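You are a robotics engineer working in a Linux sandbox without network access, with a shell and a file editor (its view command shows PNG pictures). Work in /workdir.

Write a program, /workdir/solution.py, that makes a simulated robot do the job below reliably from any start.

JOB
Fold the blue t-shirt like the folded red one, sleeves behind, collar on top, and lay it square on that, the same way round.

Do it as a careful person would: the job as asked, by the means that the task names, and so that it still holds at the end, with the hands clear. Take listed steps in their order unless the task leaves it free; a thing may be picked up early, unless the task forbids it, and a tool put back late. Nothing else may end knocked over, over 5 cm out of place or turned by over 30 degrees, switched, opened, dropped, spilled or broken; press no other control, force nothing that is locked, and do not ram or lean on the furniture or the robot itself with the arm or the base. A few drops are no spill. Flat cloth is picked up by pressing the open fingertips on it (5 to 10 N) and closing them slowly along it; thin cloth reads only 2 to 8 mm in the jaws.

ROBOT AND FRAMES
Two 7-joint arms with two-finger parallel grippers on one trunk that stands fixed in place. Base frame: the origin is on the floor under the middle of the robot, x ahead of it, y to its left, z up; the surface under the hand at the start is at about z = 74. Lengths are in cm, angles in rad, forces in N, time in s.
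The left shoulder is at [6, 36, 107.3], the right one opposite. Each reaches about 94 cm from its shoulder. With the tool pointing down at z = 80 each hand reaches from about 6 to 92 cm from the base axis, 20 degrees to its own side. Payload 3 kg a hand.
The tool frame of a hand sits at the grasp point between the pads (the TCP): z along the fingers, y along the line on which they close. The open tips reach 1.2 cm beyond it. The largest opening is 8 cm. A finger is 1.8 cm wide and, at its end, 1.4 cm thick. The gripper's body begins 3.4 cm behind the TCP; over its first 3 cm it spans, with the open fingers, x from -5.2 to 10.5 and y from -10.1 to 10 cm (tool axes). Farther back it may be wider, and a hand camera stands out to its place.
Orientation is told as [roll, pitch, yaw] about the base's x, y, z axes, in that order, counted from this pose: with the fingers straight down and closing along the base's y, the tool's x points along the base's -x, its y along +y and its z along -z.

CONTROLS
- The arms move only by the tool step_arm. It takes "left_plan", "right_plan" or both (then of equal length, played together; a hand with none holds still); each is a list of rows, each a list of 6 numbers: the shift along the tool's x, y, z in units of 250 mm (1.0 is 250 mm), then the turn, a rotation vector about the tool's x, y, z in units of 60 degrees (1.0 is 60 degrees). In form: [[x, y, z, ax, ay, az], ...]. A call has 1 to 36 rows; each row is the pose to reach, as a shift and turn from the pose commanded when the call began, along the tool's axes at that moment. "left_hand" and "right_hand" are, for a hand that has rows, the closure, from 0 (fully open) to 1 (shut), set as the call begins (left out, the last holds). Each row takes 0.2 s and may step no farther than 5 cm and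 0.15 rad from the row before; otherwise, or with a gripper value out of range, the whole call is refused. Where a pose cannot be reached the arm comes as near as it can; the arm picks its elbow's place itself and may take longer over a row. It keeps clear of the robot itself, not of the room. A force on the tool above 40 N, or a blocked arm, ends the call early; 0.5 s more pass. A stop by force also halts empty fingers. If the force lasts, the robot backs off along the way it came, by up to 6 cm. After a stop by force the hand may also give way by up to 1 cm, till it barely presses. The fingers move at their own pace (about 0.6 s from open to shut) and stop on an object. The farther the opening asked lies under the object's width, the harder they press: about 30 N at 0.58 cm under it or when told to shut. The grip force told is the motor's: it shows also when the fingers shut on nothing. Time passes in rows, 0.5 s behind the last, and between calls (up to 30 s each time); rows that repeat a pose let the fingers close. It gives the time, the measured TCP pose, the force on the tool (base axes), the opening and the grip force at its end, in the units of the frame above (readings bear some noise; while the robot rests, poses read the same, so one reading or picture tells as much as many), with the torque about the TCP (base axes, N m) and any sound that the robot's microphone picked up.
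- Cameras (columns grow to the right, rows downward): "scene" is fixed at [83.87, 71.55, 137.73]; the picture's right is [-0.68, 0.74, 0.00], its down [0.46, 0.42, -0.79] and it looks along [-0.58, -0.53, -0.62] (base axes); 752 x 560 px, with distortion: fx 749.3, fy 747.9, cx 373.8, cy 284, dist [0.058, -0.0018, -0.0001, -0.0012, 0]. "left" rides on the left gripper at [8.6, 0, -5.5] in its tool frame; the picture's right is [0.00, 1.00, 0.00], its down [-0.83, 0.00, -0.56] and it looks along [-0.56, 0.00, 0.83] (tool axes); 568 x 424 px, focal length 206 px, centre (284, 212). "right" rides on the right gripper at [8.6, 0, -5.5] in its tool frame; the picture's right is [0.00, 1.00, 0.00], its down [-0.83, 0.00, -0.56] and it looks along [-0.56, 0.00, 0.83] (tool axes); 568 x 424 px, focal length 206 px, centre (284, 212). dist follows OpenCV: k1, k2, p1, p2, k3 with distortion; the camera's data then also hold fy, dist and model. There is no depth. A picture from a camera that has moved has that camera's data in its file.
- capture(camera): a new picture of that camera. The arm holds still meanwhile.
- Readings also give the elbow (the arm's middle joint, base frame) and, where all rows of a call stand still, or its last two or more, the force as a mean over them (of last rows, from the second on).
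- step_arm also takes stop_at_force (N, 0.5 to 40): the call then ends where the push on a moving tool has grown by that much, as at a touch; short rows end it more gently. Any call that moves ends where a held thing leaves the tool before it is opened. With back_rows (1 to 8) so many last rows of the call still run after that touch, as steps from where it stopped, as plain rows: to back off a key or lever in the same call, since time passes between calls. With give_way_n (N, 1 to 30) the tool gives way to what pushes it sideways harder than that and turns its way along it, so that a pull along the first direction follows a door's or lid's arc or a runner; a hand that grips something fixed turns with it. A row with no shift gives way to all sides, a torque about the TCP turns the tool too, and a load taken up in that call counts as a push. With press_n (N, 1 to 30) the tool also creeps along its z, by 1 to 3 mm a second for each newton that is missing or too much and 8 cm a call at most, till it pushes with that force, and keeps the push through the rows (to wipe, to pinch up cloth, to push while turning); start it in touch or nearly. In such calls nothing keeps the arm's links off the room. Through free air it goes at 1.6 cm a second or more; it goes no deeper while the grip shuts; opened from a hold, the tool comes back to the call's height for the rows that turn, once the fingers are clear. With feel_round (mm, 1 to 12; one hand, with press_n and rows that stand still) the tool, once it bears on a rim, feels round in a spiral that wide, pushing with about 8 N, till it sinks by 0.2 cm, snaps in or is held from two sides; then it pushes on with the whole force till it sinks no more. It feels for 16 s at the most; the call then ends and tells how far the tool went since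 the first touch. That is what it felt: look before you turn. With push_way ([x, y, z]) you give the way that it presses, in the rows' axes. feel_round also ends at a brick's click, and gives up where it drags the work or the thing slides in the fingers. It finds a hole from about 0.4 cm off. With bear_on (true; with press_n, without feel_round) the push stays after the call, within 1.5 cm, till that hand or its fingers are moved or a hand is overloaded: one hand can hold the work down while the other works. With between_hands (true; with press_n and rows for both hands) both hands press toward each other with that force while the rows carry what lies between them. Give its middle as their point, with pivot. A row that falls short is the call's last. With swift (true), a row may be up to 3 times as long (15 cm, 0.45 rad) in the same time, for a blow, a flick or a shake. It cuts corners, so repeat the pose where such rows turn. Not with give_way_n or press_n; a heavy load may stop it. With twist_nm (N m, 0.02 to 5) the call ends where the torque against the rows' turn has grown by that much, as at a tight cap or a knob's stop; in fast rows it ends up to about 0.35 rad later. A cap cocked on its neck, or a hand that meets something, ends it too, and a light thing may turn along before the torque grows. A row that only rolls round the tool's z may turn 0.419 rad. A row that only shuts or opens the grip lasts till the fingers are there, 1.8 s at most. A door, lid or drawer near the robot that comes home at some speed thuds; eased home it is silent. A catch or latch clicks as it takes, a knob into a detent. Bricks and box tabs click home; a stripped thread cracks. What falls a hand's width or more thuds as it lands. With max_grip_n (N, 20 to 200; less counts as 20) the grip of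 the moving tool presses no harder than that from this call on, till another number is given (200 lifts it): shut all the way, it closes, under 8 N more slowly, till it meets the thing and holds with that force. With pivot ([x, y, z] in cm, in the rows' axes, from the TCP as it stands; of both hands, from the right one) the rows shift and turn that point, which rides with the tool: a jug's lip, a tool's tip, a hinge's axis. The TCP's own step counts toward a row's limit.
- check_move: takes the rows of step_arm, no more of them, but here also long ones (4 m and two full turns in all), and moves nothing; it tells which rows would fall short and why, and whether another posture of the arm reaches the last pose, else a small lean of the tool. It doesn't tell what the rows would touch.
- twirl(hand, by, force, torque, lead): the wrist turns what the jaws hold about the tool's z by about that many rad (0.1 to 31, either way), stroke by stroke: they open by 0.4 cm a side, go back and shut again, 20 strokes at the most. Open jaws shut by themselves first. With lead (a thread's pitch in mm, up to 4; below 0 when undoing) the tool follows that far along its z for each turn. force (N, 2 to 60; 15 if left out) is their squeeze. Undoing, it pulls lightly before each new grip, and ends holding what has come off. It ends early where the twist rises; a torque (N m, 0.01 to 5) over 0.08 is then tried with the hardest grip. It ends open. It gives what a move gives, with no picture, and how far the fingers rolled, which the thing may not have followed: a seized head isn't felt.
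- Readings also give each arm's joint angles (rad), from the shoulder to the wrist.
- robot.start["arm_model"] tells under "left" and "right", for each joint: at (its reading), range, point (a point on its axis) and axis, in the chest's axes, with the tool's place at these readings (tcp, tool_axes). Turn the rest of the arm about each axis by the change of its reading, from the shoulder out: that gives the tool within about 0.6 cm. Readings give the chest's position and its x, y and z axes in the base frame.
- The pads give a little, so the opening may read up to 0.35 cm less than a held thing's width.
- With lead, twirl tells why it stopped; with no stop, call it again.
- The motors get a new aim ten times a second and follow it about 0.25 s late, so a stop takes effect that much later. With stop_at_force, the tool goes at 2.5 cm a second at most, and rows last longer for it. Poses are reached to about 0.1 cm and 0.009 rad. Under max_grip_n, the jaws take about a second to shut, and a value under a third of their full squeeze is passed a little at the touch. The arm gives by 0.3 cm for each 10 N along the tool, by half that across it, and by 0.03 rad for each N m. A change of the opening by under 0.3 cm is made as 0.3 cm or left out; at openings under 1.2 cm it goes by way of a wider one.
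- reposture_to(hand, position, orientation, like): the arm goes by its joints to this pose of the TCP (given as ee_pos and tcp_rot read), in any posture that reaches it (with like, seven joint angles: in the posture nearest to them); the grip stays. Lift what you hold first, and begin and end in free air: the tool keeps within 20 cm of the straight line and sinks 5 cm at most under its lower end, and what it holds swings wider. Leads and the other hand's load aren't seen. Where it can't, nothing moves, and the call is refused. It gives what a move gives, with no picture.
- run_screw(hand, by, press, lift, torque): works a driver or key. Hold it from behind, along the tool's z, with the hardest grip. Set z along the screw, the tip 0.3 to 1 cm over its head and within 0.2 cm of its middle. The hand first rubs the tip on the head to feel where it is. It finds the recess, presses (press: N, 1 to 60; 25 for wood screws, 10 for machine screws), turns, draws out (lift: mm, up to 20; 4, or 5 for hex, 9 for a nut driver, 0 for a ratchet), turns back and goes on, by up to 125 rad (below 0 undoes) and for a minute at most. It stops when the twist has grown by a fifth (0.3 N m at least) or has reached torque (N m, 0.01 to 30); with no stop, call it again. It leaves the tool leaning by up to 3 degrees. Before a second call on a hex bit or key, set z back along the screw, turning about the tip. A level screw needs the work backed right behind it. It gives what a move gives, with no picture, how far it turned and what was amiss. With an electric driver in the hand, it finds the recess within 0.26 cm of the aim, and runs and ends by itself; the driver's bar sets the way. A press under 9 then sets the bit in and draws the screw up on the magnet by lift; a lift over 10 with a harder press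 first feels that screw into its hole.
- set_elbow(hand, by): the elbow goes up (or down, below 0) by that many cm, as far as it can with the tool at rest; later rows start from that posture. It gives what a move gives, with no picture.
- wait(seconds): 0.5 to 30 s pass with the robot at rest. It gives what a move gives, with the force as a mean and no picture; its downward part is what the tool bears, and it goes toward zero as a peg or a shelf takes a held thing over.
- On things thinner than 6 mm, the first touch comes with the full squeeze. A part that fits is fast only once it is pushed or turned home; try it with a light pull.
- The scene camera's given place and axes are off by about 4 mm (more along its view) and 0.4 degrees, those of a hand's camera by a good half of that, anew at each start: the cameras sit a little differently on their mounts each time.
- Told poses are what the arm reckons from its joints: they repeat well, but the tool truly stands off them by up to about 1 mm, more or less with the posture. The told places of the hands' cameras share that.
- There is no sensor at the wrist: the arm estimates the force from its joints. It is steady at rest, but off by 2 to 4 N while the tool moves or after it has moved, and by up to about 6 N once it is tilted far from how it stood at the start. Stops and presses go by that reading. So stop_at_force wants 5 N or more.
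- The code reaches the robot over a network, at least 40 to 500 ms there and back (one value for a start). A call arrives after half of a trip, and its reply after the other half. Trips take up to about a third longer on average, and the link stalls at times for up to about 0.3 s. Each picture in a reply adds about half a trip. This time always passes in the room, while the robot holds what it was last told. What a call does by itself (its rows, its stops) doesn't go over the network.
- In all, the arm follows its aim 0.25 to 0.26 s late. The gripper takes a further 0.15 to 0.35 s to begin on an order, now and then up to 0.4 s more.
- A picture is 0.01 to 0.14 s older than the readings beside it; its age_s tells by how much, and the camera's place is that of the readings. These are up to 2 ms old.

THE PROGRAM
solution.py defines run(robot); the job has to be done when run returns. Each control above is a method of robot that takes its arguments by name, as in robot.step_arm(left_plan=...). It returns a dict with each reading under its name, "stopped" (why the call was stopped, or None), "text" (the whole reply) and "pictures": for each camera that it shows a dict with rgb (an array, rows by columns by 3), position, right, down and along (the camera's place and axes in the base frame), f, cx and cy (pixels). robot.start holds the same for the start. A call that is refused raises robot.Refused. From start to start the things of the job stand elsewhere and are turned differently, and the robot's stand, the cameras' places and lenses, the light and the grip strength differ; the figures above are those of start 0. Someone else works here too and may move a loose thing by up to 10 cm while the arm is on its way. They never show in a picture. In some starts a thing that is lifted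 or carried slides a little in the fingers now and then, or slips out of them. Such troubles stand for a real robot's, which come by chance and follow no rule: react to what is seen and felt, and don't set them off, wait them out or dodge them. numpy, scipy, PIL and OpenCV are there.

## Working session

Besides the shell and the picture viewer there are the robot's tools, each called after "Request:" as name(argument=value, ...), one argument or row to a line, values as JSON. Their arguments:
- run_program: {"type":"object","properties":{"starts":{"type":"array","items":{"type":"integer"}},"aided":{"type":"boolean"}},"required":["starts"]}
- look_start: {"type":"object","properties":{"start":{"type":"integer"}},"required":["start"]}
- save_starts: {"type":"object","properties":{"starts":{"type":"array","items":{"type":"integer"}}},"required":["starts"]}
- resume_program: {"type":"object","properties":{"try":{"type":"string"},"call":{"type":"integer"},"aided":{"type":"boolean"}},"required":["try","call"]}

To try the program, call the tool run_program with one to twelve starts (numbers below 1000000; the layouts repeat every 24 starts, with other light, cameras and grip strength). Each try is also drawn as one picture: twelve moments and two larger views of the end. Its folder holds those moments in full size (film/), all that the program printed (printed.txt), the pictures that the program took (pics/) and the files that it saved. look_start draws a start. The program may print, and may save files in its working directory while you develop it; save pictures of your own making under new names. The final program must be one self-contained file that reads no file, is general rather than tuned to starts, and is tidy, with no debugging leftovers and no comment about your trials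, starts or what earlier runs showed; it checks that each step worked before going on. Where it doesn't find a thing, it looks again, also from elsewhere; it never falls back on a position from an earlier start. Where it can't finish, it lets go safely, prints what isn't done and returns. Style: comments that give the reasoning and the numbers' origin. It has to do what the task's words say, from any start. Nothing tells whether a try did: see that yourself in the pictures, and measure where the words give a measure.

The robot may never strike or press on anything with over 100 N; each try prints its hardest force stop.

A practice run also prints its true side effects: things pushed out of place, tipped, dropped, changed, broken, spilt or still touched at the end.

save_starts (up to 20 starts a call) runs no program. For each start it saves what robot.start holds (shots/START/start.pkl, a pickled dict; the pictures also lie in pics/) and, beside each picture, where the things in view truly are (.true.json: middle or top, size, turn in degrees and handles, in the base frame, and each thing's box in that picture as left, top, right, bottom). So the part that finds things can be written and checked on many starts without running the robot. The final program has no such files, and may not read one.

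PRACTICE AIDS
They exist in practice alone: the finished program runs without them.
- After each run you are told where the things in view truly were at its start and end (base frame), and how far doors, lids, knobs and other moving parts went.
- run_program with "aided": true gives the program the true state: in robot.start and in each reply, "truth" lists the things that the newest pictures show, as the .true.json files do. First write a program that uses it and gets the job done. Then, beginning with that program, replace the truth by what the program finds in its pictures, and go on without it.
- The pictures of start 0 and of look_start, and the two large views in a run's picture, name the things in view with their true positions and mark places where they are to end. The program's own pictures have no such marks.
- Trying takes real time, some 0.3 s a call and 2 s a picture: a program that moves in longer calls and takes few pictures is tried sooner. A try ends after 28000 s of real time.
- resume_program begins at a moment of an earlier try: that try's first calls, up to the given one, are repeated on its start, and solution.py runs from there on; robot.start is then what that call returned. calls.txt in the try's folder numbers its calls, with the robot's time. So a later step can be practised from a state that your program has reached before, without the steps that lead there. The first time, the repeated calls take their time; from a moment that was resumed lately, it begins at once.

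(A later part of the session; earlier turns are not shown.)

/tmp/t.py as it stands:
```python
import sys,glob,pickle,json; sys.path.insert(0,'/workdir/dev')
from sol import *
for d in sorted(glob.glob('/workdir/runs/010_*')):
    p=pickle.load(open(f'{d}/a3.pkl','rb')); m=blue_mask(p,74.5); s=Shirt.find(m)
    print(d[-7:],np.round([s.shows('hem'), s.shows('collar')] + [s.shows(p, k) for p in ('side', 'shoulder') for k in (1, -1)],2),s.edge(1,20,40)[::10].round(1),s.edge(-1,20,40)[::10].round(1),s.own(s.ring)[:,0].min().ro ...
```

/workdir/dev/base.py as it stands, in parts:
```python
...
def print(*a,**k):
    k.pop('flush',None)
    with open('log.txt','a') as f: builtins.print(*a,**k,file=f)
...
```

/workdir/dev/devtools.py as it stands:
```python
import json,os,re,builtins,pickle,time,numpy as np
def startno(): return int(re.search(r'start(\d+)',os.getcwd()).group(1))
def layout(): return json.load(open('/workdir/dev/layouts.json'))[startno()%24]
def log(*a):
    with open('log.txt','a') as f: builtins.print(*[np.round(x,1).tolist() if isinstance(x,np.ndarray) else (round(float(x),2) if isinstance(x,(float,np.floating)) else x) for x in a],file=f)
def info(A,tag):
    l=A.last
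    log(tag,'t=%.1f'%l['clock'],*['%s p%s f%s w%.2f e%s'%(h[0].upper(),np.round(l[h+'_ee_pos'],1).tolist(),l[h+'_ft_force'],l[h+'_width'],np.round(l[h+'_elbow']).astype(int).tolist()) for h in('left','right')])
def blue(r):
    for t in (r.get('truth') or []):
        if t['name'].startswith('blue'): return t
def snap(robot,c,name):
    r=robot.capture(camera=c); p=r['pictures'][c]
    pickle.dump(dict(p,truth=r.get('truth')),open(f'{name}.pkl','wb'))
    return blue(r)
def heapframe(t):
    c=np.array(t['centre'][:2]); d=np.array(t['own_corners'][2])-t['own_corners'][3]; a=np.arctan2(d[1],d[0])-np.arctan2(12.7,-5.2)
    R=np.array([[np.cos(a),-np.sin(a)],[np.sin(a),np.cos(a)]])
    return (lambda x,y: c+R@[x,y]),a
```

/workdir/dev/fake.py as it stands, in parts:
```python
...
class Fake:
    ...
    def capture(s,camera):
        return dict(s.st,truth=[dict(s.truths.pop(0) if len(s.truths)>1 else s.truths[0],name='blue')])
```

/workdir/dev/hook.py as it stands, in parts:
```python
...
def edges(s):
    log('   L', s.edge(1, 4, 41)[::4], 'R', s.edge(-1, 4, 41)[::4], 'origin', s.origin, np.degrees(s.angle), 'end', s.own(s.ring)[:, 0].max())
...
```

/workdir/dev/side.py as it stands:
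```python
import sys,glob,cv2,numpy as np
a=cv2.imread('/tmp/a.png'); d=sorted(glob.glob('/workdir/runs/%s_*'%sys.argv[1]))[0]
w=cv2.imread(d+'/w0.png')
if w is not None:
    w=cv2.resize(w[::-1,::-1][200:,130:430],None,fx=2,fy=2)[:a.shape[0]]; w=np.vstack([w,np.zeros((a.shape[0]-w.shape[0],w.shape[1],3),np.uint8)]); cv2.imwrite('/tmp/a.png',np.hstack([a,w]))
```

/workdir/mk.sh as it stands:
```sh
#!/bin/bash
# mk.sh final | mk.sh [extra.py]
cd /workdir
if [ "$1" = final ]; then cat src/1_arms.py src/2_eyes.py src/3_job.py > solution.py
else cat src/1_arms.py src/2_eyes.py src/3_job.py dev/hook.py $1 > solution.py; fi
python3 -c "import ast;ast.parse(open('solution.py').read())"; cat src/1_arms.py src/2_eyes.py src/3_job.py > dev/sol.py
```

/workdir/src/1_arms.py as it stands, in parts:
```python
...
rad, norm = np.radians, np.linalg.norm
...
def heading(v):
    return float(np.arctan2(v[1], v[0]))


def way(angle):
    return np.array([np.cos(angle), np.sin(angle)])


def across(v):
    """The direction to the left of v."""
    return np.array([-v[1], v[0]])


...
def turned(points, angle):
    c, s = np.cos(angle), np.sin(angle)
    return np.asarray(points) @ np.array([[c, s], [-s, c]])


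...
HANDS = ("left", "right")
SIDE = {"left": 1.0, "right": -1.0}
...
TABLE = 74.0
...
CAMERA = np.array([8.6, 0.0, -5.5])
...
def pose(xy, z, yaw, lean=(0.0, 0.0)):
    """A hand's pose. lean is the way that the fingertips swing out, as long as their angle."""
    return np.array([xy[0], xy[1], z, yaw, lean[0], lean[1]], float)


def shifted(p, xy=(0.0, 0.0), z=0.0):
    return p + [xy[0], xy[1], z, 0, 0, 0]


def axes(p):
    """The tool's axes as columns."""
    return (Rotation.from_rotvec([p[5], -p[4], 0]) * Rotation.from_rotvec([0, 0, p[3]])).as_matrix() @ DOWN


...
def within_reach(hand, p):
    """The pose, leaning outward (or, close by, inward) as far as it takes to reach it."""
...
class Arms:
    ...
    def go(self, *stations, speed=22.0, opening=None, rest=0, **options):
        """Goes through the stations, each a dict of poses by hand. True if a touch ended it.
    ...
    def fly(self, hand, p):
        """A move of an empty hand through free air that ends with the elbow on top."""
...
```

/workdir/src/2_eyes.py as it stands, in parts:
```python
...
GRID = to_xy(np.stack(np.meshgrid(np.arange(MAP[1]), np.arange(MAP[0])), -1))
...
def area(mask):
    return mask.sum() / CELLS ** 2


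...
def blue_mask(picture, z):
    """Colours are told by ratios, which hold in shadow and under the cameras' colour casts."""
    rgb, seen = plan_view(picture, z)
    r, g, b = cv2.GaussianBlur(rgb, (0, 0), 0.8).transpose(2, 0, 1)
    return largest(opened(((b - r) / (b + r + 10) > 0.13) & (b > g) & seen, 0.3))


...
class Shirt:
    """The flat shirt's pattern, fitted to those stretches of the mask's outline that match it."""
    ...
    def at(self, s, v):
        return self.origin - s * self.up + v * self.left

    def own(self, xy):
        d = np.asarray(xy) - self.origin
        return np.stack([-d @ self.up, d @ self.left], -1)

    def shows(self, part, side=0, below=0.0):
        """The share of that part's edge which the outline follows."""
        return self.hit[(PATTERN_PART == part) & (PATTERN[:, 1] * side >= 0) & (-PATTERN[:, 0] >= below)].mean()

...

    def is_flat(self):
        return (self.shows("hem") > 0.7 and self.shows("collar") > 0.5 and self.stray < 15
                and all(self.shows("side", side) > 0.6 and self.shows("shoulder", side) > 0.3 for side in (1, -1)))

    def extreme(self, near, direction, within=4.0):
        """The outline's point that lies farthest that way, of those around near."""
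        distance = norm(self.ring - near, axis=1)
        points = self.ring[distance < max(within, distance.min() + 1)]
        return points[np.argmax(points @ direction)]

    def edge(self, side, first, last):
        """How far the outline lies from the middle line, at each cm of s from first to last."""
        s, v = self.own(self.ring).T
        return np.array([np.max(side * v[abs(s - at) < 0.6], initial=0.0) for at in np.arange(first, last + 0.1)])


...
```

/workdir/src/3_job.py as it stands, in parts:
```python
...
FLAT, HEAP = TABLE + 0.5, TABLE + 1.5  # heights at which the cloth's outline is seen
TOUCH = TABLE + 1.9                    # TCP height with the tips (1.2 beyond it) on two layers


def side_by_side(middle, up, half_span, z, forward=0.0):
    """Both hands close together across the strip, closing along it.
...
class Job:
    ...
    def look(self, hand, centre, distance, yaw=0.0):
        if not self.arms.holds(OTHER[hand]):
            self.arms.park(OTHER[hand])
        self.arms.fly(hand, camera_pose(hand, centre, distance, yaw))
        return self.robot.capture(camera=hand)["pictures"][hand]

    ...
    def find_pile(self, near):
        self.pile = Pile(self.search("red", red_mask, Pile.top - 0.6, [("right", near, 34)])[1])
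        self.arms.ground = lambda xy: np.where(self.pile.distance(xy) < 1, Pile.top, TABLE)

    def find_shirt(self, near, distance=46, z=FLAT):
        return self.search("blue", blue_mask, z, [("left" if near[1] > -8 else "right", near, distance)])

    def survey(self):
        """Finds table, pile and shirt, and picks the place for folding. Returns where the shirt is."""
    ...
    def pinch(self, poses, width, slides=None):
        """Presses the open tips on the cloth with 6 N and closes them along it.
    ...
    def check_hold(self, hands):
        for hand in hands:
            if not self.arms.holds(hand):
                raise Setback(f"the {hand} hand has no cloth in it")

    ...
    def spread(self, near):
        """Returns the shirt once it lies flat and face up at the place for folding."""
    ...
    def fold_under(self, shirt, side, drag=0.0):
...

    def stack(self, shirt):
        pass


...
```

```bash
cd /workdir; python3 - <<'EOF'
import re
f='src/2_eyes.py'; t=open(f).read()
a=t.index('    def is_flat'); b=t.index('    def extreme')
t=t[:a]+'''    def tips(self):
        """(s, v) of the collar's two tips: the outline's highest points either side of the neck."""
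        s, v = self.own(self.ring).T
        return np.array([[s[i], v[i]] for i in (np.argmin(s + 99 * (abs(side * v - 5) > 2.5)) for side in (1, -1))])

    def is_flat(self):
        """Body, shoulders and collar lie open; the sleeves may be tucked under, where they go anyway."""
        return (self.shows("hem") > 0.7 and self.stray < 15 and abs(self.tips()[:, 0]).max() < 1.8
                and all(self.shows("side", side) > 0.6 and self.edge(side, 6, 16).min() > 11.5 for side in (1, -1)))

'''+t[b:]
open(f,'w').write(t)
EOF
cat > dev/x1.py <<'EOF'
@guarded
def run(robot):
    job = Job(robot)
    near = job.survey()
    shirt = job.spread(near); log('FLAT', job.arms.last['clock']); edges(shirt)
    for side in (-1, 1):
        shirt = job.fold_under(shirt, side, 0.0); edges(shirt)
EOF
./mk.sh dev/x1.py; cat >> /tmp/t.py <<'EOF'
    print(s.is_flat(), s.tips().round(1).tolist())
EOF
python3 /tmp/t.py | grep -v _start | tr '\n' ' '
```

```text
True [[0.5, 5.4], [0.2, -4.1]] start10 [1.   0.23 1.   1.   0.65 0.52] [15.5 15.6 15.7] [15.7 15.7 15.4] 0.9 43.5 True [[1.0, 6.6], [0.9, -3.4]] start11 [0.97 1.   0.92 1.   0.35 0.71] [15.5 15.6 15.1] [15.8 15.5 15.7] 0.3 42.6 True [[0.4, 5.0], [0.3, -4.2]] start16 [1.   1.   1.   1.   0.15 0.76] [15.4 15.6 15.2] [15.6 15.5 15.7] -0.2 43.0 True [[-0.2, 5.1], [0.5, -3.8]] True [[1.0, 5.3], [0.7, -3.7]] True [[0.5, 5.9], [0.2, -3.5]] True [[-0.0, 5.4], [0.4, -3.0]] True [[0.0, 5.7], [0.1, -3.8]] True [[0.0, 5.6], [-0.1, -4.2]] True [[0.1, 5.3], [-0.1, -4.7]] True [[0.6, 5.5], [0.5, -3.6]] True [[0.7, 5.8], [0.6, -4.0]] 
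```

Request:
run_program(
  starts=[5,2],
  aided=true,
)

```text
start 5: the program ran to its end; ended at 150 s after 67 calls; force stops 0; side effects: none; picture: runs/029_start5/film.png
truly, at the start (base frame, cm): blue t-shirt middle [69.5, 9.6, 76.8], its own corners (two of the hem, then the upper outer ends) [[65.8, 6.0, 74.2], [67.0, 12.0, 74.2], [62.9, 13.4, 75.0], [72.0, 3.1, 74.1]], the middle of its top edge [75.0, 12.4, 75.5], 20% lying open; folded red t-shirt middle [73.7, -31.2, 77.1], turned -88.0 degrees; folded cream t-shirt middle [74.7, -30.7, 75.0], turned -90.0 degrees
truly, at the end (base frame, cm): blue t-shirt middle [66.4, 17.1, 74.8], its own corners (two of the hem, then the upper outer ends) [[44.5, 25.0, 74.2], [44.8, 14.8, 74.2], [76.9, 20.4, 74.1], [76.5, 14.0, 75.1]], the middle of its top edge [86.1, 15.5, 75.0], 54% lying open; folded red t-shirt middle [73.7, -31.2, 77.1], turned -88.0 degrees

start 2: the program ran to its end; ended at 336 s after 135 calls; force stops 0; side effects: none; picture: runs/029_start2/film.png
truly, at the start (base frame, cm): blue t-shirt middle [61.5, 13.4, 76.8], its own corners (two of the hem, then the upper outer ends) [[56.7, 11.5, 74.2], [60.1, 16.6, 74.2], [56.8, 19.5, 75.0], [61.3, 6.5, 74.1]], the middle of its top edge [67.7, 13.9, 75.5], 20% lying open; folded red t-shirt middle [65.1, -17.5, 77.1], turned -119.0 degrees; folded cream t-shirt middle [66.0, -17.2, 75.0], turned -122.0 degrees
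truly, at the end (base frame, cm): blue t-shirt middle [61.4, 22.3, 74.8], its own corners (two of the hem, then the upper outer ends) [[39.1, 18.2, 74.2], [41.2, 27.7, 74.1], [71.6, 26.5, 74.1], [70.9, 24.4, 74.1]], the middle of its top edge [80.7, 22.6, 74.2], 54% lying open; folded red t-shirt middle [65.1, -17.5, 77.1], turned -119.0 degrees; folded cream t-shirt middle [66.0, -17.2, 75.0], turned -122.0 degrees; ink cartridge box middle [52.8, -67.0, 76.4], turned -6.0 degrees; small power bank middle [38.8, -68.0, 75.1], turned -85.0 degrees
```

```bash
cd /workdir; for d in runs/029_start5 runs/029_start2; do echo == $d; cut -c1-230 $d/log.txt; done; python3 dev/sheet.py 029 p3,p4,p5,p6,p7,p8,p9,p10,p11,p12,p13,p14,p15,p16 "cols=7,S=3.6,half=30"
```

```text
== runs/029_start5
p1 left t 5.3 top 81.1 own [[65.8, 6.0, 74.2], [67.0, 12.0, 74.2], [62.9, 13.4, 75.0], [72.0, 3.1, 74.1]] neck [75.0, 12.4, 75.5]
p2 right t 11.6 top 81.1 own [[65.8, 6.0, 74.2], [67.0, 12.0, 74.2], [62.9, 13.4, 75.0], [72.0, 3.1, 74.1]] neck [75.0, 12.4, 75.5]
   survey 39.25 58.75 [73.8, -31.3] 3.37 22.41 18.71 hem [44.5, 17.0]
p3 left t 19.0 top 81.1 own [[65.8, 6.0, 74.2], [67.0, 12.0, 74.2], [62.9, 13.4, 75.0], [72.0, 3.1, 74.1]] neck [75.0, 12.4, 75.5]
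   fit [47.8, 34.8] 115.53 area 283.06 stray 0.62 hem/col/sides/sh [0.3, 0.0, 0.0, 0.8, 0.0, 0.0]
p4 left t 20.3 top 81.1 own [[65.8, 6.0, 74.2], [67.0, 12.0, 74.2], [62.9, 13.4, 75.0], [72.0, 3.1, 74.1]] neck [75.0, 12.4, 75.5]
lay_by_ends
   pinch L[72.0, 0.1, 76.1] y17 l[0, 0] w0.42 R[42.0, -36.0, 106.0] y0 l[0, 0] w8.01
p5 right t 41.4 top 85.6 own [[48.1, 8.0, 74.5], [67.0, 0.5, 74.2], [72.2, -1.3, 75.2], [36.3, 15.3, 79.2]] neck [47.5, 0.7, 75.0]
   pinch L[37.4, 16.5, 84.7] y-1 l[0, 0] w0.42 R[70.6, 0.2, 75.6] y57 l[0, 0] w0.48
   hang 41.43
p6 left t 70.2 top 76.8 own [[53.7, 36.7, 75.0], [47.0, 6.5, 74.6], [77.4, -5.9, 74.7], [74.2, 36.4, 74.3]] neck [66.1, 14.1, 74.6]
   fit [91.4, 12.6] -11.88 area 966.62 stray 8.62 hem/col/sides/sh [1.0, 0.0, 0.8, 0.9, 0.0, 0.0]
lay_by_hem
   pinch L[55.0, 33.8, 75.5] y-146 l[0, 0] w0.26 R[48.9, 8.0, 75.5] y123 l[0, 0] w0.29
   hang 29.03
p7 left t 102.4 top 76.8 own [[45.5, 33.8, 75.1], [43.7, 3.6, 74.6], [76.9, 0.7, 74.1], [75.6, 38.1, 74.1]] neck [86.3, 15.8, 74.2]
   fit [86.3, 16.0] -3.73 area 1364.44 stray 3.38 hem/col/sides/sh [1.0, 1.0, 1.0, 1.0, 0.7, 0.1]
FLAT 102.4
   L [12.7, 18.3, 20.7, 18.0, 15.7, 15.7, 15.7, 15.7, 15.7, 15.7] R [16.4, 19.8, 19.4, 19.6, 15.6, 15.6, 15.6, 15.6, 15.6, 15.2] origin [86.3, 16.0] -3.73 end 42.75
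fold_under
   pinch L[78.9, 8.7, 75.5] y-3 l[0, 0] w0.32 R[49.1, 10.8, 75.7] y-3 l[15, -1] w0.36
p8 left t 124.0 top 76.8 own [[45.7, 33.5, 75.1], [45.0, 14.7, 74.2], [77.0, 20.0, 74.1], [75.6, 38.1, 74.1]] neck [85.9, 15.3, 74.2]
   L [13.3, 18.9, 21.0, 18.4, 15.9, 15.7, 15.6, 15.6, 15.5, 15.4] R [9.0, 8.9, 8.9, 9.0, 9.1, 9.4, 9.5, 9.6, 9.9, 9.7] origin [86.1, 15.4] -4.69 end 42.87
fold_under
   pinch L[79.8, 23.5, 75.5] y-4 l[0, 0] w0.32 R[50.0, 26.2, 75.7] y-4 l[15, -1] w0.31
p9 left t 149.4 top 77.1 own [[44.5, 25.0, 74.2], [44.8, 14.8, 74.2], [76.9, 20.4, 74.1], [76.5, 14.0, 75.1]] neck [86.1, 15.5, 75.0]
   L [9.0, 9.5, 9.5, 9.6, 10.0, 10.3, 10.5, 10.5, 10.5, 11.3] R [8.7, 8.6, 8.5, 8.5, 8.4, 8.4, 8.4, 8.3, 8.3, 8.0] origin [86.0, 15.1] -2.95 end 42.95
== runs/029_start2
p1 left t 6.3 top 81.1 own [[56.7, 11.5, 74.2], [60.1, 16.6, 74.2], [56.8, 19.5, 75.0], [61.3, 6.5, 74.1]] neck [67.7, 13.9, 75.5]
p2 right t 13.0 top 81.1 own [[56.7, 11.5, 74.2], [60.1, 16.6, 74.2], [56.8, 19.5, 75.0], [61.3, 6.5, 74.1]] neck [67.7, 13.9, 75.5]
   survey 30.25 64.0 [65.3, -17.8] -27.9 22.62 18.75 hem [39.7, 21.8]
p3 left t 19.9 top 81.1 own [[56.7, 11.5, 74.2], [60.1, 16.6, 74.2], [56.8, 19.5, 75.0], [61.3, 6.5, 74.1]] neck [67.7, 13.9, 75.5]
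   fit [65.3, 29.3] 32.83 area 282.31 stray 1.44 hem/col/sides/sh [0.0, 0.0, 0.0, 0.0, 0.0, 0.9]
p4 left t 21.4 top 81.1 own [[56.7, 11.5, 74.2], [60.1, 16.6, 74.2], [56.8, 19.5, 75.0], [61.3, 6.5, 74.1]] neck [67.7, 13.9, 75.5]
lay_by_ends
   pinch L[61.4, 3.9, 76.4] y-1 l[0, 0] w0.47 R[42.0, -36.0, 106.0] y0 l[0, 0] w8.00
p5 right t 43.3 top 85.7 own [[50.3, 10.8, 74.5], [71.8, 8.5, 74.3], [74.9, 10.3, 75.3], [38.4, 18.0, 79.9]] neck [53.3, 8.6, 76.8]
   pinch L[39.3, 19.8, 84.9] y4 l[0, 0] w0.47 R[67.6, 5.8, 75.8] y63 l[0, 0] w0.67
   hang 35.88
p6 left t 73.0 top 78.0 own [[54.1, 23.0, 74.2], [74.6, 2.3, 74.8], [76.8, -0.1, 75.5], [68.0, 39.7, 74.2]] neck [64.3, 18.7, 75.2]
   fit [96.0, 5.6] -41.82 area 482.94 stray 20.5 hem/col/sides/sh [0.8, 0.0, 0.0, 0.5, 0.0, 0.0]
p7 left t 74.9 top 78.0 own [[54.1, 23.0, 74.2], [74.6, 2.3, 74.8], [76.8, -0.1, 75.5], [68.0, 39.7, 74.2]] neck [64.3, 18.7, 75.2]
lay_by_ends
   pinch L[76.7, 4.7, 76.0] y32 l[0, 0] w0.49 R[42.0, -36.0, 106.0] y0 l[0, 0] w4.01
p8 right t 97.8 top 85.4 own [[68.0, 2.8, 74.1], [54.7, 5.3, 74.2], [37.1, 16.6, 83.8], [72.5, 2.5, 74.5]] neck [51.3, 13.5, 75.3]
   pinch L[39.2, 19.6, 84.9] y3 l[0, 0] w0.44 R[68.1, -1.4, 75.9] y63 l[0, 0] w0.34
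   hang 40.99
p9 left t 124.8 top 77.6 own [[71.6, -0.8, 74.2], [51.8, 22.7, 74.7], [67.7, 42.9, 77.6], [53.1, 6.1, 74.1]] neck [57.6, 31.8, 74.2]
   fit [56.5, 32.0] 149.31 area 694.81 stray 36.0 hem/col/sides/sh [0.0, 0.9, 0.0, 0.0, 0.8, 0.5]
lay_by_corners
   pinch L[70.5, 42.8, 76.1] y-22 l[0, 0] w0.38 R[55.6, 8.3, 75.4] y-46 l[0, 0] w0.36
   hang 42.69
p10 left t 155.2 top 77.7 own [[58.9, 0.3, 75.2], [65.2, 16.3, 76.5], [69.4, 41.7, 76.8], [70.7, 2.5, 74.1]] neck [64.9, 27.1, 75.4]
   fit [56.8, 3.4] -94.46 area 473.38 stray 18.06 hem/col/sides/sh [0.1, 0.2, 1.0, 0.0, 0.3, 0.0]
p11 left t 157.1 top 77.7 own [[58.9, 0.3, 75.2], [65.2, 16.3, 76.5], [69.4, 41.7, 76.8], [70.7, 2.5, 74.1]] neck [64.9, 27.1, 75.4]
lay_by_ends
   pinch L[72.0, 39.1, 75.9] y-7 l[0, 0] w0.78 R[42.0, -36.0, 106.0] y0 l[0, 0] w3.97
p12 right t 186.7 top 86.3 own [[71.3, 3.8, 74.4], [50.3, 12.1, 74.1], [42.0, 18.4, 83.8], [62.7, 10.8, 74.1]] neck [43.9, 26.3, 74.4]
   pinch L[39.3, 19.6, 84.6] y-176 l[0, 0] w0.68 R[69.7, 5.0, 75.5] y63 l[0, 0] w0.51
   hang 45.06
p13 left t 219.5 top 77.8 own [[72.4, -2.0, 74.6], [53.8, 19.5, 75.3], [73.3, 47.3, 76.3], [47.9, 17.5, 74.1]] neck [60.3, 39.7, 74.2]
   fit [60.5, 39.9] 125.09 area 750.88 stray 20.56 hem/col/sides/sh [0.0, 0.8, 0.7, 0.0, 1.0, 0.0]
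lay_by_corners
   pinch L[73.0, 45.6, 75.8] y-11 l[0, 0] w0.25 R[51.0, 18.5, 75.4] y-58 l[0, 0] w0.32
   hang 47.27
p14 left t 251.6 top 76.8 own [[43.6, 5.3, 74.2], [43.6, 35.7, 75.3], [74.9, 46.3, 75.0], [69.4, 0.4, 74.4]] neck [64.7, 24.1, 74.6]
   fit [86.9, 22.3] 1.0 area 975.81 stray 1.19 hem/col/sides/sh [1.0, 0.0, 0.9, 0.6, 0.0, 0.0]
lay_by_hem
   pinch L[46.3, 33.8, 75.5] y-134 l[0, 0] w0.32 R[46.6, 8.2, 75.5] y135 l[0, 0] w0.34
   hang 28.56
p15 left t 285.4 top 77.6 own [[39.3, 7.2, 74.2], [39.9, 37.6, 74.2], [68.2, 39.5, 74.1], [69.5, 3.9, 74.1]] neck [81.2, 23.0, 74.2]
   fit [82.1, 22.8] 0.28 area 1319.0 stray 0.0 hem/col/sides/sh [1.0, 1.0, 1.0, 1.0, 0.7, 0.7]
FLAT 285.4
   L [14.4, 18.3, 18.3, 17.0, 15.3, 15.3, 15.3, 15.4, 15.4, 15.7] R [12.5, 19.1, 19.0, 18.2, 15.4, 15.4, 15.4, 15.6, 15.9, 15.5] origin [82.1, 22.8] 0.28 end 42.7
fold_under
   pinch L[75.3, 15.0, 75.5] y0 l[0, 0] w0.32 R[45.4, 15.0, 75.6] y0 l[15, 0] w0.34
p16 left t 309.6 top 77.6 own [[39.1, 18.2, 74.2], [39.8, 37.6, 74.2], [68.2, 39.5, 74.1], [70.8, 23.8, 74.1]] neck [81.0, 22.9, 74.3]
   L [13.9, 18.4, 18.6, 17.5, 15.5, 15.5, 15.6, 15.3, 15.1, 15.5] R [9.1, 9.3, 9.0, 9.0, 8.7, 9.0, 9.2, 9.2, 9.1, 9.1] origin [82.3, 22.6] 0.39 end 43.6
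fold_under
   pinch L[75.3, 30.3, 75.5] y0 l[0, 0] w0.30 R[45.5, 30.2, 75.6] y0 l[15, 0] w0.30
p17 left t 335.2 top 76.7 own [[39.1, 18.2, 74.2], [41.2, 27.7, 74.1], [71.6, 26.5, 74.1], [70.9, 24.4, 74.1]] neck [80.7, 22.6, 74.2]
   L [9.1, 9.2, 9.1, 8.8, 8.7, 8.6, 8.7, 8.9, 9.0, 9.2] R [9.5, 9.6, 9.7, 9.5, 9.8, 9.9, 10.0, 10.1, 10.2, 10.1] origin [81.7, 22.3] -1.42 end 42.78
```

View /tmp/a.png

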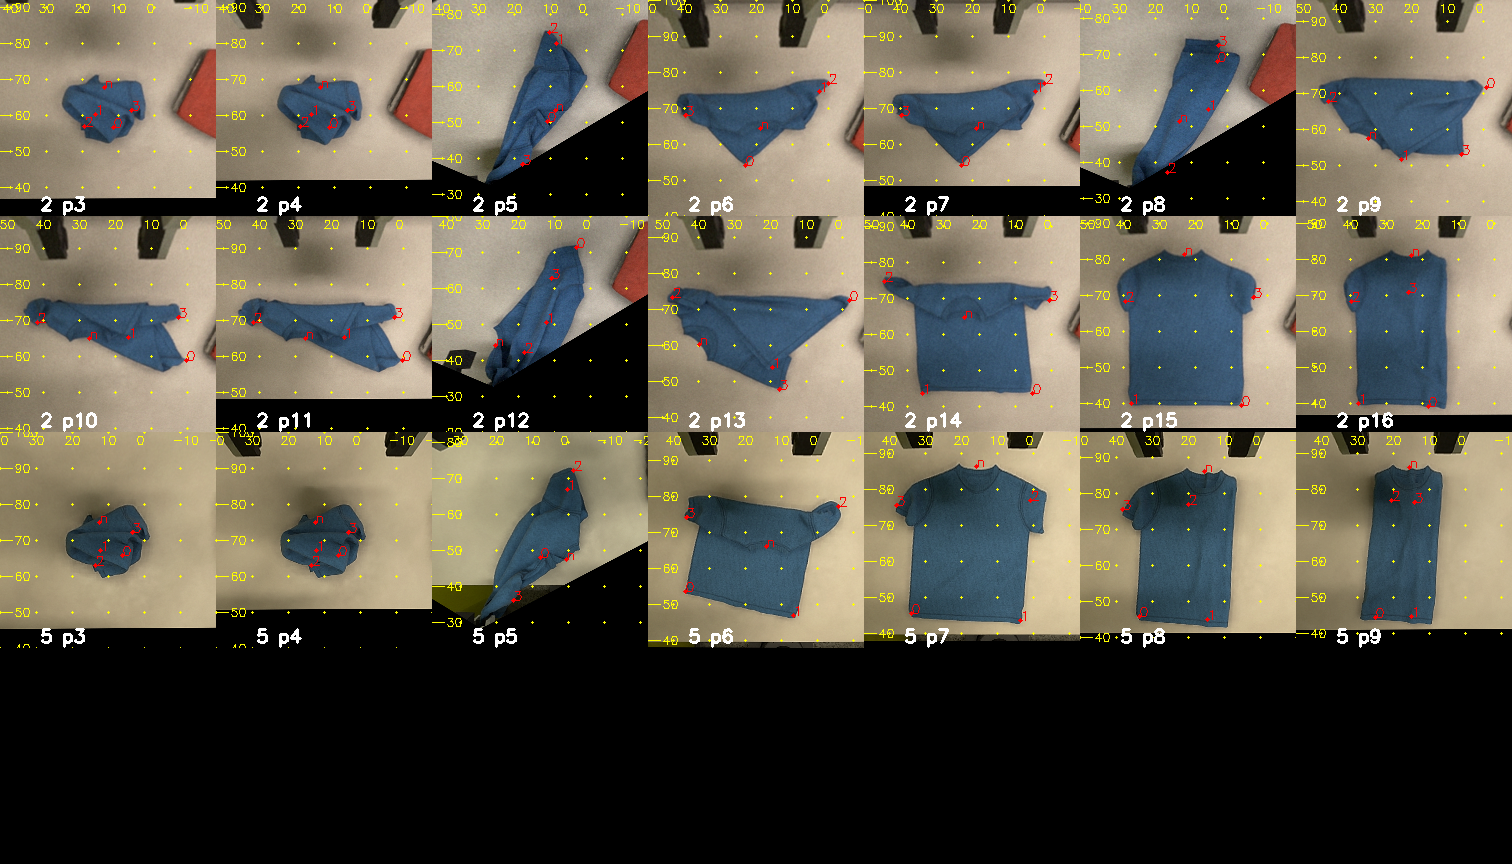

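```bash
cd /workdir; python3 dev/sheet.py 029 p7,p8,p9 "cols=3,S=9,half=25,only=[5],out='/tmp/a.png'"; python3 dev/sheet.py 029 p15,p16,p17 "cols=3,S=9,half=25,only=[2],out='/tmp/b.png'"; python3 -c "
import cv2,numpy as np
cv2.imwrite('/tmp/a.png',np.vstack([cv2.imread('/tmp/a.png'),cv2.imread('/tmp/b.png')]))"; grep -n capture runs/029_start5/calls.txt; grep -n capture runs/029_start2/calls.txt | tail -3; cat runs/029_start5/printed.txt | tail -5
```

```text
4:4 5.3 s capture
7:7 11.6 s capture
10:10 19.0 s capture
12:12 20.3 s capture
21:21 41.5 s capture
32:32 70.3 s capture
45:45 102.5 s capture
56:56 124.1 s capture
67:67 149.5 s capture
113:113 285.6 s capture
124:124 309.8 s capture
135:135 335.4 s capture
```

View /tmp/a.png

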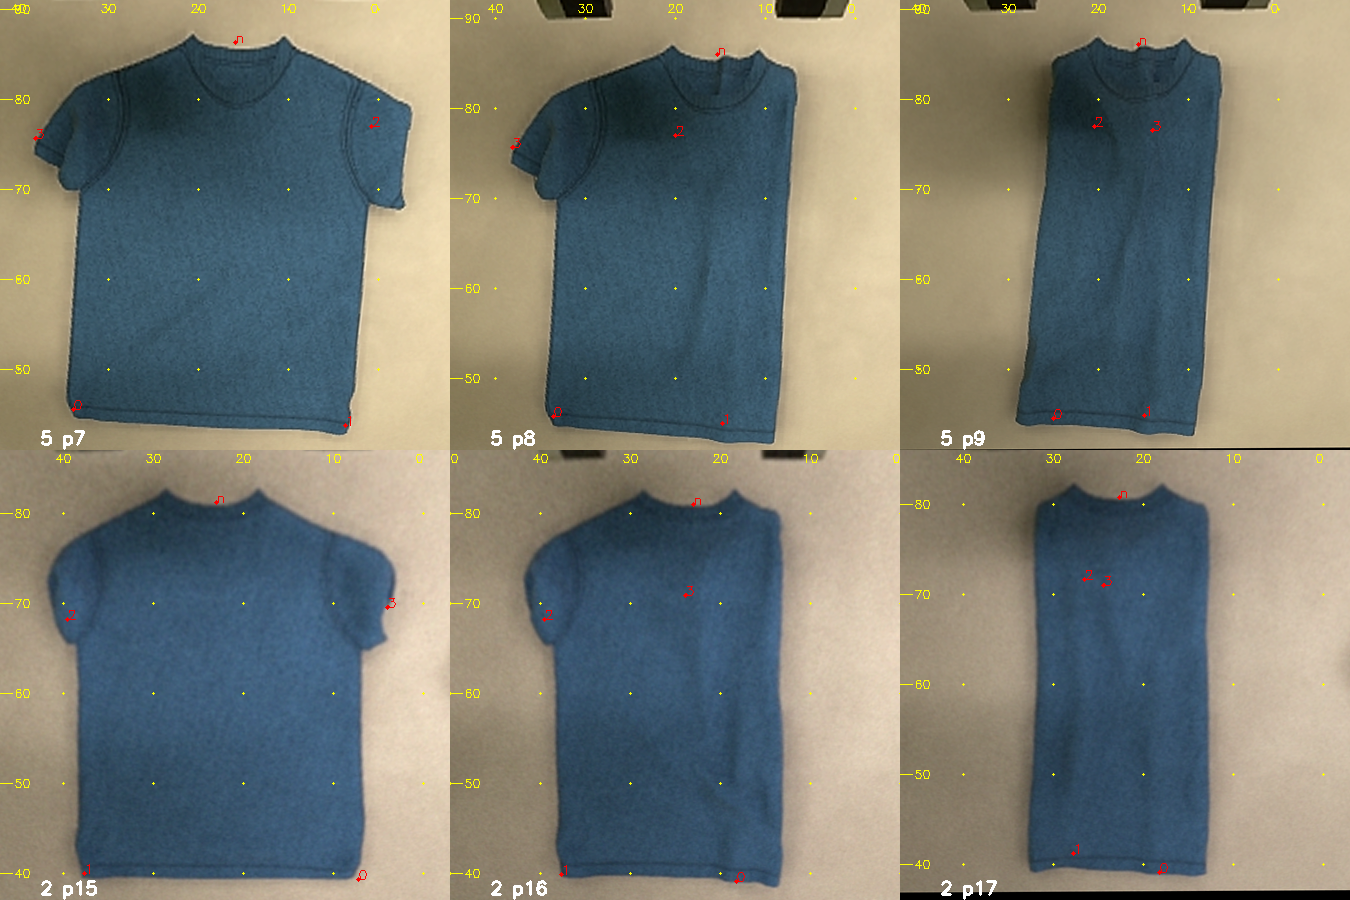

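```bash
cd /workdir; python3 - <<'EOF'
f='src/3_job.py'; t=open(f).read()
a=t.index('    def stack(self'); b=t.index('def run(robot)')
t=t[:a]+'''    # ---- stacking

    def take_across(self, middle, up, z, width, slide=0.0, forward=0.0):
        """Both hands come in from their own sides and pinch side by side."""
        arms = self.arms
        for hand in sorted(HANDS, key=lambda hand: norm(arms.at[hand][:2] - middle)):
            arms.fly(hand, side_by_side(middle, up, SPAN + 9, z + 12)[hand])
        arms.go(side_by_side(middle, up, SPAN, z + 7, forward), opening=width)
        self.pinch(side_by_side(middle, up, SPAN, z, forward), width, {hand: slide * up for hand in HANDS})

    def lay_on_pile(self, swing=13, end=-9.3, timing=((24, 0), (22, 0), (13, -1)), most=58):
        arms, pile = self.arms, self.pile

        def station(along, height, forward):
            while True:
                poses = side_by_side(pile.middle + along * pile.up, pile.up, SPAN + 0.3, pile.top + height, forward)
                poses = {hand: within_reach(hand, p) for hand, p in poses.items()}
                if max(norm(p[4:]) for p in poses.values()) < rad(most):
                    return along, poses
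                along -= 0.25

        turn = station(10, 19, 35)[0]
        path = [station(turn + d, z, 35)[1] for z, d in timing]
        path += [station(*point)[1] for point in ((min(-3.5, turn - 3), 8, 28), (end + 2.8, 5.5, 24), (end + 1, 3.8, 20), (end, 3, 18))]
        log('turn', turn)
        arms.go({hand: shifted(p, -swing * pile.up, 1) for hand, p in path[0].items()}, speed=16, rest=5)
        self.check_hold(HANDS)
        arms.go(*path, speed=74, rest=1)
        self.check_hold(HANDS)
        arms.go(*[{hand: shifted(arms.at[hand], -back * pile.up + SIDE[hand] * apart * pile.left, z) for hand in HANDS}
                  for back, apart, z in ((0, 0, 0), (0, 0, 0), (1.5, 0, 0), (3, 0, 0.5), (4, 1, 3), (4, 3, 7), (4, 9, 11))],
                opening=5)

    def stack(self, shirt, **k):
        self.find_pile(self.pile.middle)
        middle = shirt.at(self.pile.length + 0.4, (shirt.edge(1, 8, 34).mean() - shirt.edge(-1, 8, 34).mean()) / 2)
        self.take_across(middle, shirt.up, TOUCH + 0.3, 5.0)
        self.arms.go(side_by_side(middle, shirt.up, SPAN + 0.3, TABLE + 29), speed=14)
        self.lay_on_pile(**k)


'''+t[b:]
t=t.replace('''two layers

''','''two layers
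SPAN = 6.6                             # hands side by side stand this far from the strip's middle

''',1)
open(f,'w').write(t)
EOF
cat >> dev/hook.py <<'EOF'
def side_view(job, name, u=-22, v=-14):
    eye = np.array([*(job.pile.middle + u * job.pile.up + v * job.pile.left), 92]); d = np.array([*job.pile.middle, 78]) - eye
    yaw = heading(d); lean = np.arctan2(norm(d[:2]), -d[2]) - rad(20)
    p = pose((0, 0), 0, yaw, lean * way(yaw)); p[:3] = eye - axes(p) @ CAMERA
    job.arms.fly('right', p); cv2.imwrite(name + '.png', job.robot.capture(camera='right')['pictures']['right']['rgb'][..., ::-1])
def result(job):
    pic = job.look('right', job.pile.middle, 32); m = blue_mask(pic, 79.5); P = turned(GRID[m] - job.pile.middle, -job.pile.angle)
    log('  RESULT u', P[:, 0].min(), P[:, 0].max(), 'v', P[:, 1].min(), P[:, 1].max(), 'area', area(m))
    t = blue(job.robot.capture(camera='right'))
    if t:
        f = lambda q: np.c_[turned(np.atleast_2d(q)[:, :2] - job.pile.middle, -job.pile.angle), np.atleast_2d(q)[:, 2]]
        log('  truth corners', f(t['corners']), 'own', f(t['own_corners']), 'neck', f(t['neck']), 'top', t['top_z'])
def resume_strip(robot):
    job = Job(robot); job.survey()
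    mask = job.find_shirt(job.hem + (20, 0), 42)[1]; P = GRID[mask]
    shirt = Shirt(mask, np.array([P[:, 0].max(), P[P[:, 0] > P[:, 0].max() - 12][:, 1].mean()]), 0.0); edges(shirt)
    return job, shirt
EOF
cat > dev/x2.py <<'EOF'
@guarded
def run(robot):
    job, shirt = resume_strip(robot)
    job.stack(shirt); result(job); side_view(job, 'w0')
EOF
./mk.sh dev/x2.py
```

```text
(no output)
```

Request:
resume_program(
  try="029_start5",
  call=66,
  aided=true,
)

```text
start 5: the program ran to its end; ended at 212 s after 28 calls; force stops 0; side effects: none; picture: runs/030_start5/film.png
truly, at the start (base frame, cm): blue t-shirt middle [69.5, 9.6, 76.8], its own corners (two of the hem, then the upper outer ends) [[65.8, 6.0, 74.2], [67.0, 12.0, 74.2], [62.9, 13.4, 75.0], [72.0, 3.1, 74.1]], the middle of its top edge [75.0, 12.4, 75.5], 20% lying open; folded red t-shirt middle [73.7, -31.2, 77.1], turned -88.0 degrees; folded cream t-shirt middle [74.7, -30.7, 75.0], turned -90.0 degrees
truly, at the end (base frame, cm): blue t-shirt middle [72.1, -31.5, 79.9], its own corners (two of the hem, then the upper outer ends) [[79.5, -24.6, 78.7], [77.6, -35.8, 78.4], [75.1, -31.3, 78.9], [76.4, -30.2, 78.3]], the middle of its top edge [82.2, -32.2, 78.5], 29% lying open; folded red t-shirt middle [73.7, -31.2, 77.1], turned -88.0 degrees; folded cream t-shirt middle [74.7, -30.7, 75.0], turned -90.0 degrees
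```

```bash
cd /workdir; cut -c1-330 runs/030_start5/log.txt;  python3 dev/sheet.py 030 p3,p5 "cols=2,S=10,half=22,z=79.5"; python3 dev/side.py 030
```

```text
p1 left t 151.7 top 77.1 own [[44.5, 25.0, 74.2], [44.8, 14.8, 74.2], [76.9, 20.4, 74.1], [76.5, 14.0, 75.1]] neck [86.1, 15.5, 75.0]
p2 right t 158.1 top 77.1 own [[44.5, 25.0, 74.2], [44.8, 14.8, 74.2], [76.9, 20.4, 74.1], [76.5, 14.0, 75.1]] neck [86.1, 15.5, 75.0]
   survey 39.25 58.75 [73.8, -31.2] 3.09 22.48 18.64 hem [44.5, 17.0]
p3 left t 164.6 top 77.1 own [[44.5, 25.0, 74.2], [44.8, 14.8, 74.2], [76.9, 20.4, 74.1], [76.5, 14.0, 75.1]] neck [86.1, 15.5, 75.0]
   L [9.7, 10.2, 10.8, 11.2, 12.2, 12.8, 13.2, 13.7, 14.1, 15.2] R [8.0, 7.9, 7.5, 7.0, 6.4, 6.0, 5.5, 5.1, 5.0, 4.3] origin [86.4, 14.9] 2.39 end 43.81
stack
p4 right t 171.2 top 77.1 own [[44.5, 25.0, 74.2], [44.8, 14.8, 74.2], [76.9, 20.4, 74.1], [76.5, 14.0, 75.1]] neck [86.1, 15.5, 75.0]
   pinch L[63.3, 23.2, 75.9] y-87 l[1, -22] w0.65 R[63.8, 10.5, 76.0] y92 l[-1, 22] w0.70
turn 2.25
p5 right t 207.9 top 83.2 own [[79.5, -24.6, 78.7], [77.6, -35.8, 78.4], [75.1, -31.3, 78.9], [76.4, -30.2, 78.3]] neck [82.2, -32.2, 78.5]
  RESULT u -10.8 9.37 v -12.13 10.2 area 390.25
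  truth corners [[-10.1, 10.2, 80.5], [-11.1, -8.6, 80.0], [8.2, -10.4, 77.7], [9.7, 8.4, 79.5]] own [[6.0, 6.2, 78.7], [3.5, -4.8, 78.4], [1.3, -0.2, 78.9], [2.6, 0.8, 78.3]] neck [[8.3, -1.5, 78.5]] top 83.2
```

View /tmp/a.png

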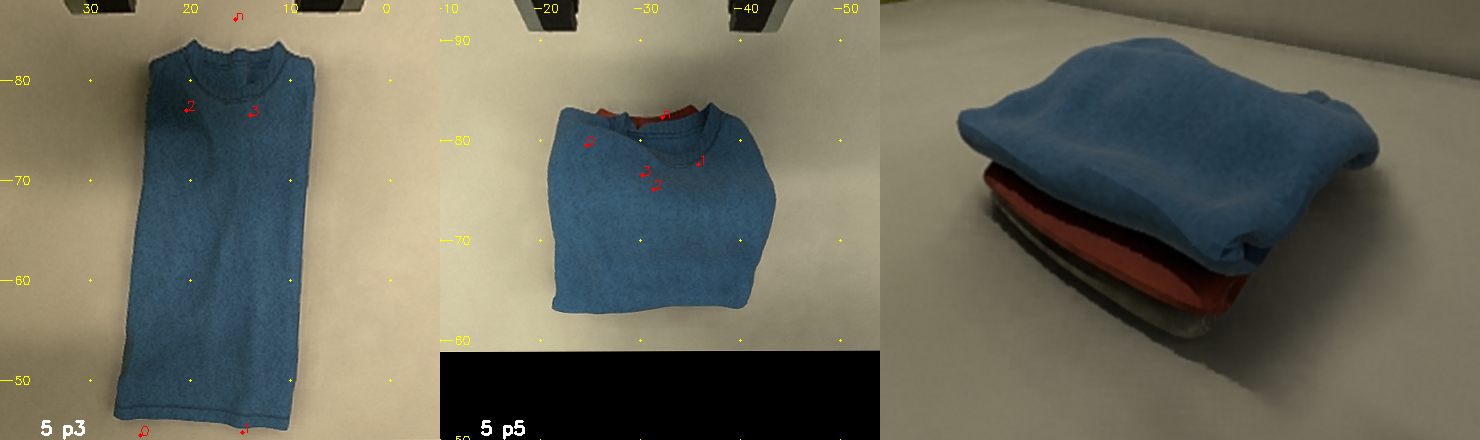

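```bash
cd /workdir; ls runs/030_start5/film; tail -16 runs/030_start5/calls.txt
```

```text
00_0s.png
01_19s.png
02_30s.png
03_52s.png
04_70s.png
05_84s.png
06_102s.png
07_115s.png
08_138s.png
09_168s.png
10_188s.png
11_212s.png
79 174.6 s reposture_to
80 177.4 s reposture_to
81 178.8 s step_arm
82 180.0 s step_arm
83 181.3 s step_arm
84 187.7 s step_arm
85 190.3 s step_arm
86 195.2 s step_arm
87 197.9 s step_arm
88 200.9 s step_arm
89 203.7 s reposture_to
90 207.9 s reposture_to
91 208.0 s capture
92 208.2 s capture
93 211.8 s reposture_to
94 211.8 s capture
```

View /workdir/runs/030_start5/film.png

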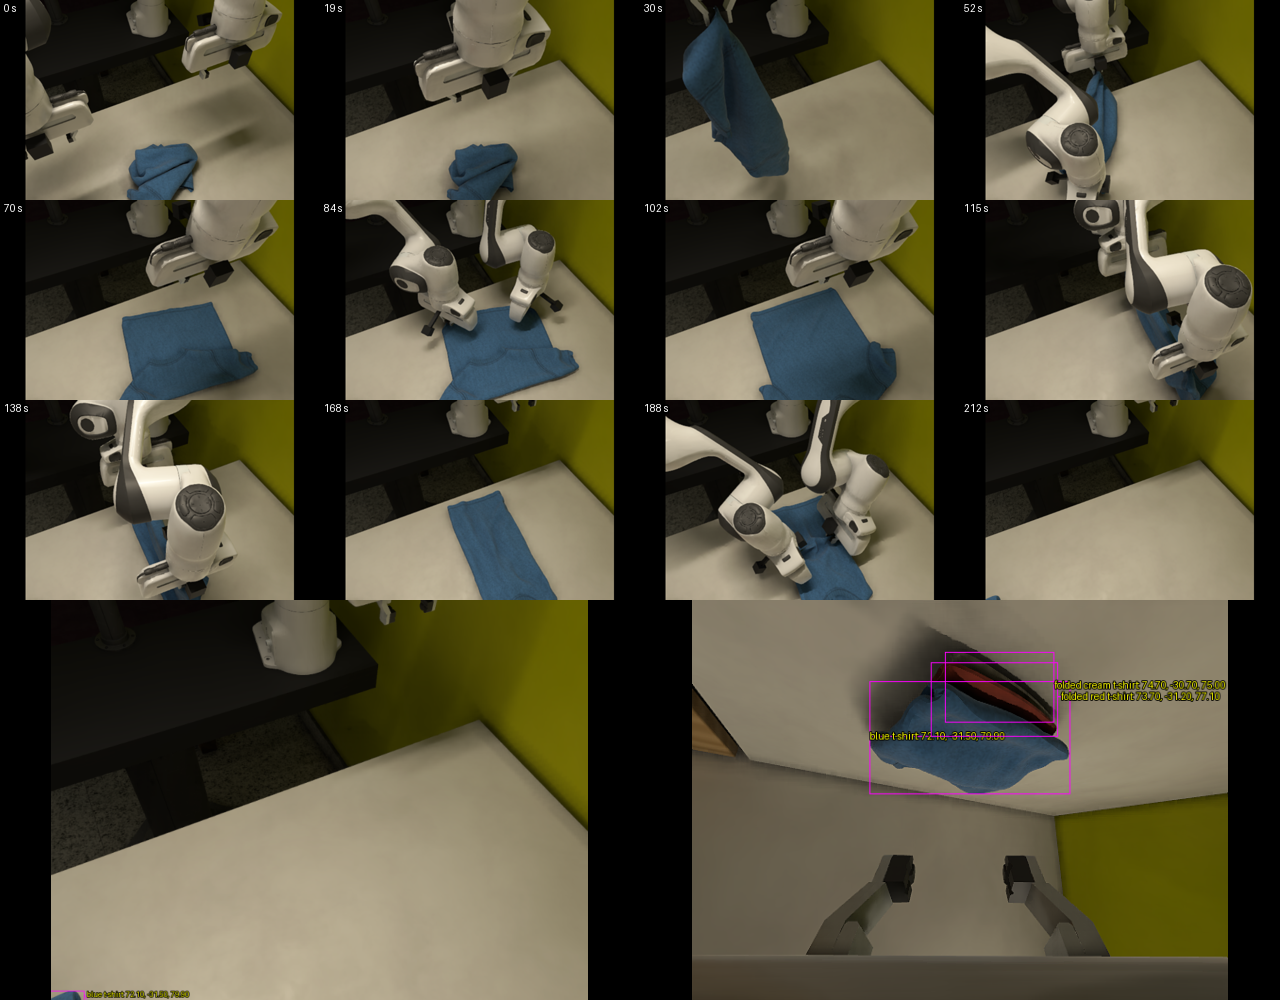

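```bash
cd /workdir; python3 - <<'EOF'
f='dev/hook.py'; t=open(f).read()
t=t.replace("shirt = Shirt(mask, np.array([P[:, 0].max(), P[P[:, 0] > P[:, 0].max() - 12][:, 1].mean()]), 0.0); edges(shirt)",
"u = np.linalg.eigh(np.cov(P.T))[1][:, 1]; u *= np.sign(u[0]); c = P.mean(0)\n    shirt = Shirt(mask, c + u * ((P - c) @ u).max(), heading(u)); shirt.origin, shirt.angle, shirt.up, shirt.left = c + u * ((P - c) @ u).max(), heading(u), u, across(u); edges(shirt)")
t+='''def scene(job, name):
    cv2.imwrite(name + '.png', job.robot.capture(camera='scene')['pictures']['scene']['rgb'][..., ::-1])
'''
open(f,'w').write(t)
EOF
cat > dev/x2.py <<'EOF'
@guarded
def run(robot):
    job, shirt = resume_strip(robot); arms=job.arms
    middle = shirt.at(23, 0)
    job.take_across(middle, shirt.up, TOUCH + 0.3, 5.0)
    arms.go(side_by_side(middle, shirt.up, SPAN + 0.3, TABLE + 27), speed=14); scene(job,'s0')
    u=way(rad(50)); arms.go(side_by_side(np.array([52,22]), u, SPAN + 0.3, TABLE + 27), speed=14); scene(job,'s1')
    u=way(0); c=np.array([58,17]); job.pile.middle=c; job.pile.angle=0; job.pile.up=u; job.pile.left=across(u); arms.ground=lambda p:np.full(len(p),TABLE)
    S=lambda a,z,f:side_by_side(c+a*u,u,SPAN+.3,TABLE+z,f)
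    arms.go(S(14,26,0),speed=14,rest=4)
    arms.go(S(12,23,0),S(7,19,0),S(0,14,5),S(-5,8.5,12),S(-8,4.5,16),S(-9.5,3,18),speed=14,rest=1); scene(job,'s2')
    arms.go(*[{hand: shifted(arms.at[hand], -back * u + SIDE[hand] * apart * across(u), z) for hand in HANDS}
                  for back, apart, z in ((0, 0, 0), (0, 0, 0), (1.5, 0, 0), (3, 0, 0.5), (4, 1, 3), (4, 3, 7), (4, 9, 11))], opening=5)
    result(job); scene(job,'s3')
EOF
./mk.sh dev/x2.py
```

```text
(no output)
```

Request:
resume_program(
  try="029_start5",
  call=66,
  aided=true,
)

```text
start 5: the program ran to its end; ended at 194 s after 21 calls; force stops 0; side effects: wash tee is still touched; picture: runs/031_start5/film.png
truly, at the start (base frame, cm): blue t-shirt middle [69.5, 9.6, 76.8], its own corners (two of the hem, then the upper outer ends) [[65.8, 6.0, 74.2], [67.0, 12.0, 74.2], [62.9, 13.4, 75.0], [72.0, 3.1, 74.1]], the middle of its top edge [75.0, 12.4, 75.5], 20% lying open; folded red t-shirt middle [73.7, -31.2, 77.1], turned -88.0 degrees; folded cream t-shirt middle [74.7, -30.7, 75.0], turned -90.0 degrees
truly, at the end (base frame, cm): blue t-shirt middle [57.0, 17.3, 75.4], its own corners (two of the hem, then the upper outer ends) [[64.5, 22.9, 74.8], [63.4, 11.0, 74.5], [64.0, 17.6, 74.6], [63.0, 18.9, 75.5]], the middle of its top edge [68.7, 17.1, 74.2], 31% lying open
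```

```bash
cd /workdir; tail -5 runs/031_start5/log.txt | cut -c1-330;  python3 dev/sheet.py 031 p4 "cols=1,S=10,half=20,z=76"; python3 -c "
import cv2,numpy as np
d='runs/031_start5/'
im=[cv2.convertScaleAbs(cv2.imread(d+'s%d.png'%k),alpha=1.5)[160:560,150:600] for k in range(4)]
a=cv2.imread('/tmp/a.png'); a=np.hstack([a,np.zeros((400,50,3),np.uint8)])
im0=[cv2.convertScaleAbs(cv2.imread(d+'s%d.png'%k),alpha=1.5)[0:560,100:700] for k in range(2)]
cv2.imwrite('/tmp/a.png',np.vstack([np.hstack(im0+[np.zeros((560,150,3),np.uint8)]),np.hstack(im[2:]+[a])]))"
```

```text
    ~~~~~~~^^^^^^^^^^^^^^^^^^^^^^^^^^^^^^^^^^^^^^^^^^^^^^^^^^^^^^^^^^^^^^^^^^^^^^^^^^^^^^^^^^^^^^^
  File "solution.py", line 221, in go
    raise Setback(why or "an arm fell short")
<run_path>.Setback: stopped in row 16 (left hand): the arm was blocked (forearm on something outside); the commanded pose is now the measured one
[ WARN:0@0.026] global loadsave.cpp:275 findDecoder imread_('runs/031_start5/s2.png'): can't open/read file: check file path/integrity
Traceback (most recent call last):
  File "<string>", line 4, in <module>
    im=[cv2.convertScaleAbs(cv2.imread(d+'s%d.png'%k),alpha=1.5)[160:560,150:600] for k in range(4)]
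        ~~~~~~~~~~~~~~~~~~~~~~~~~~~~~~~~~~~~~~~~~~~~~~~~~~~~~~~~^^^^^^^^^^^^^^^^^
TypeError: 'NoneType' object is not subscriptable
```

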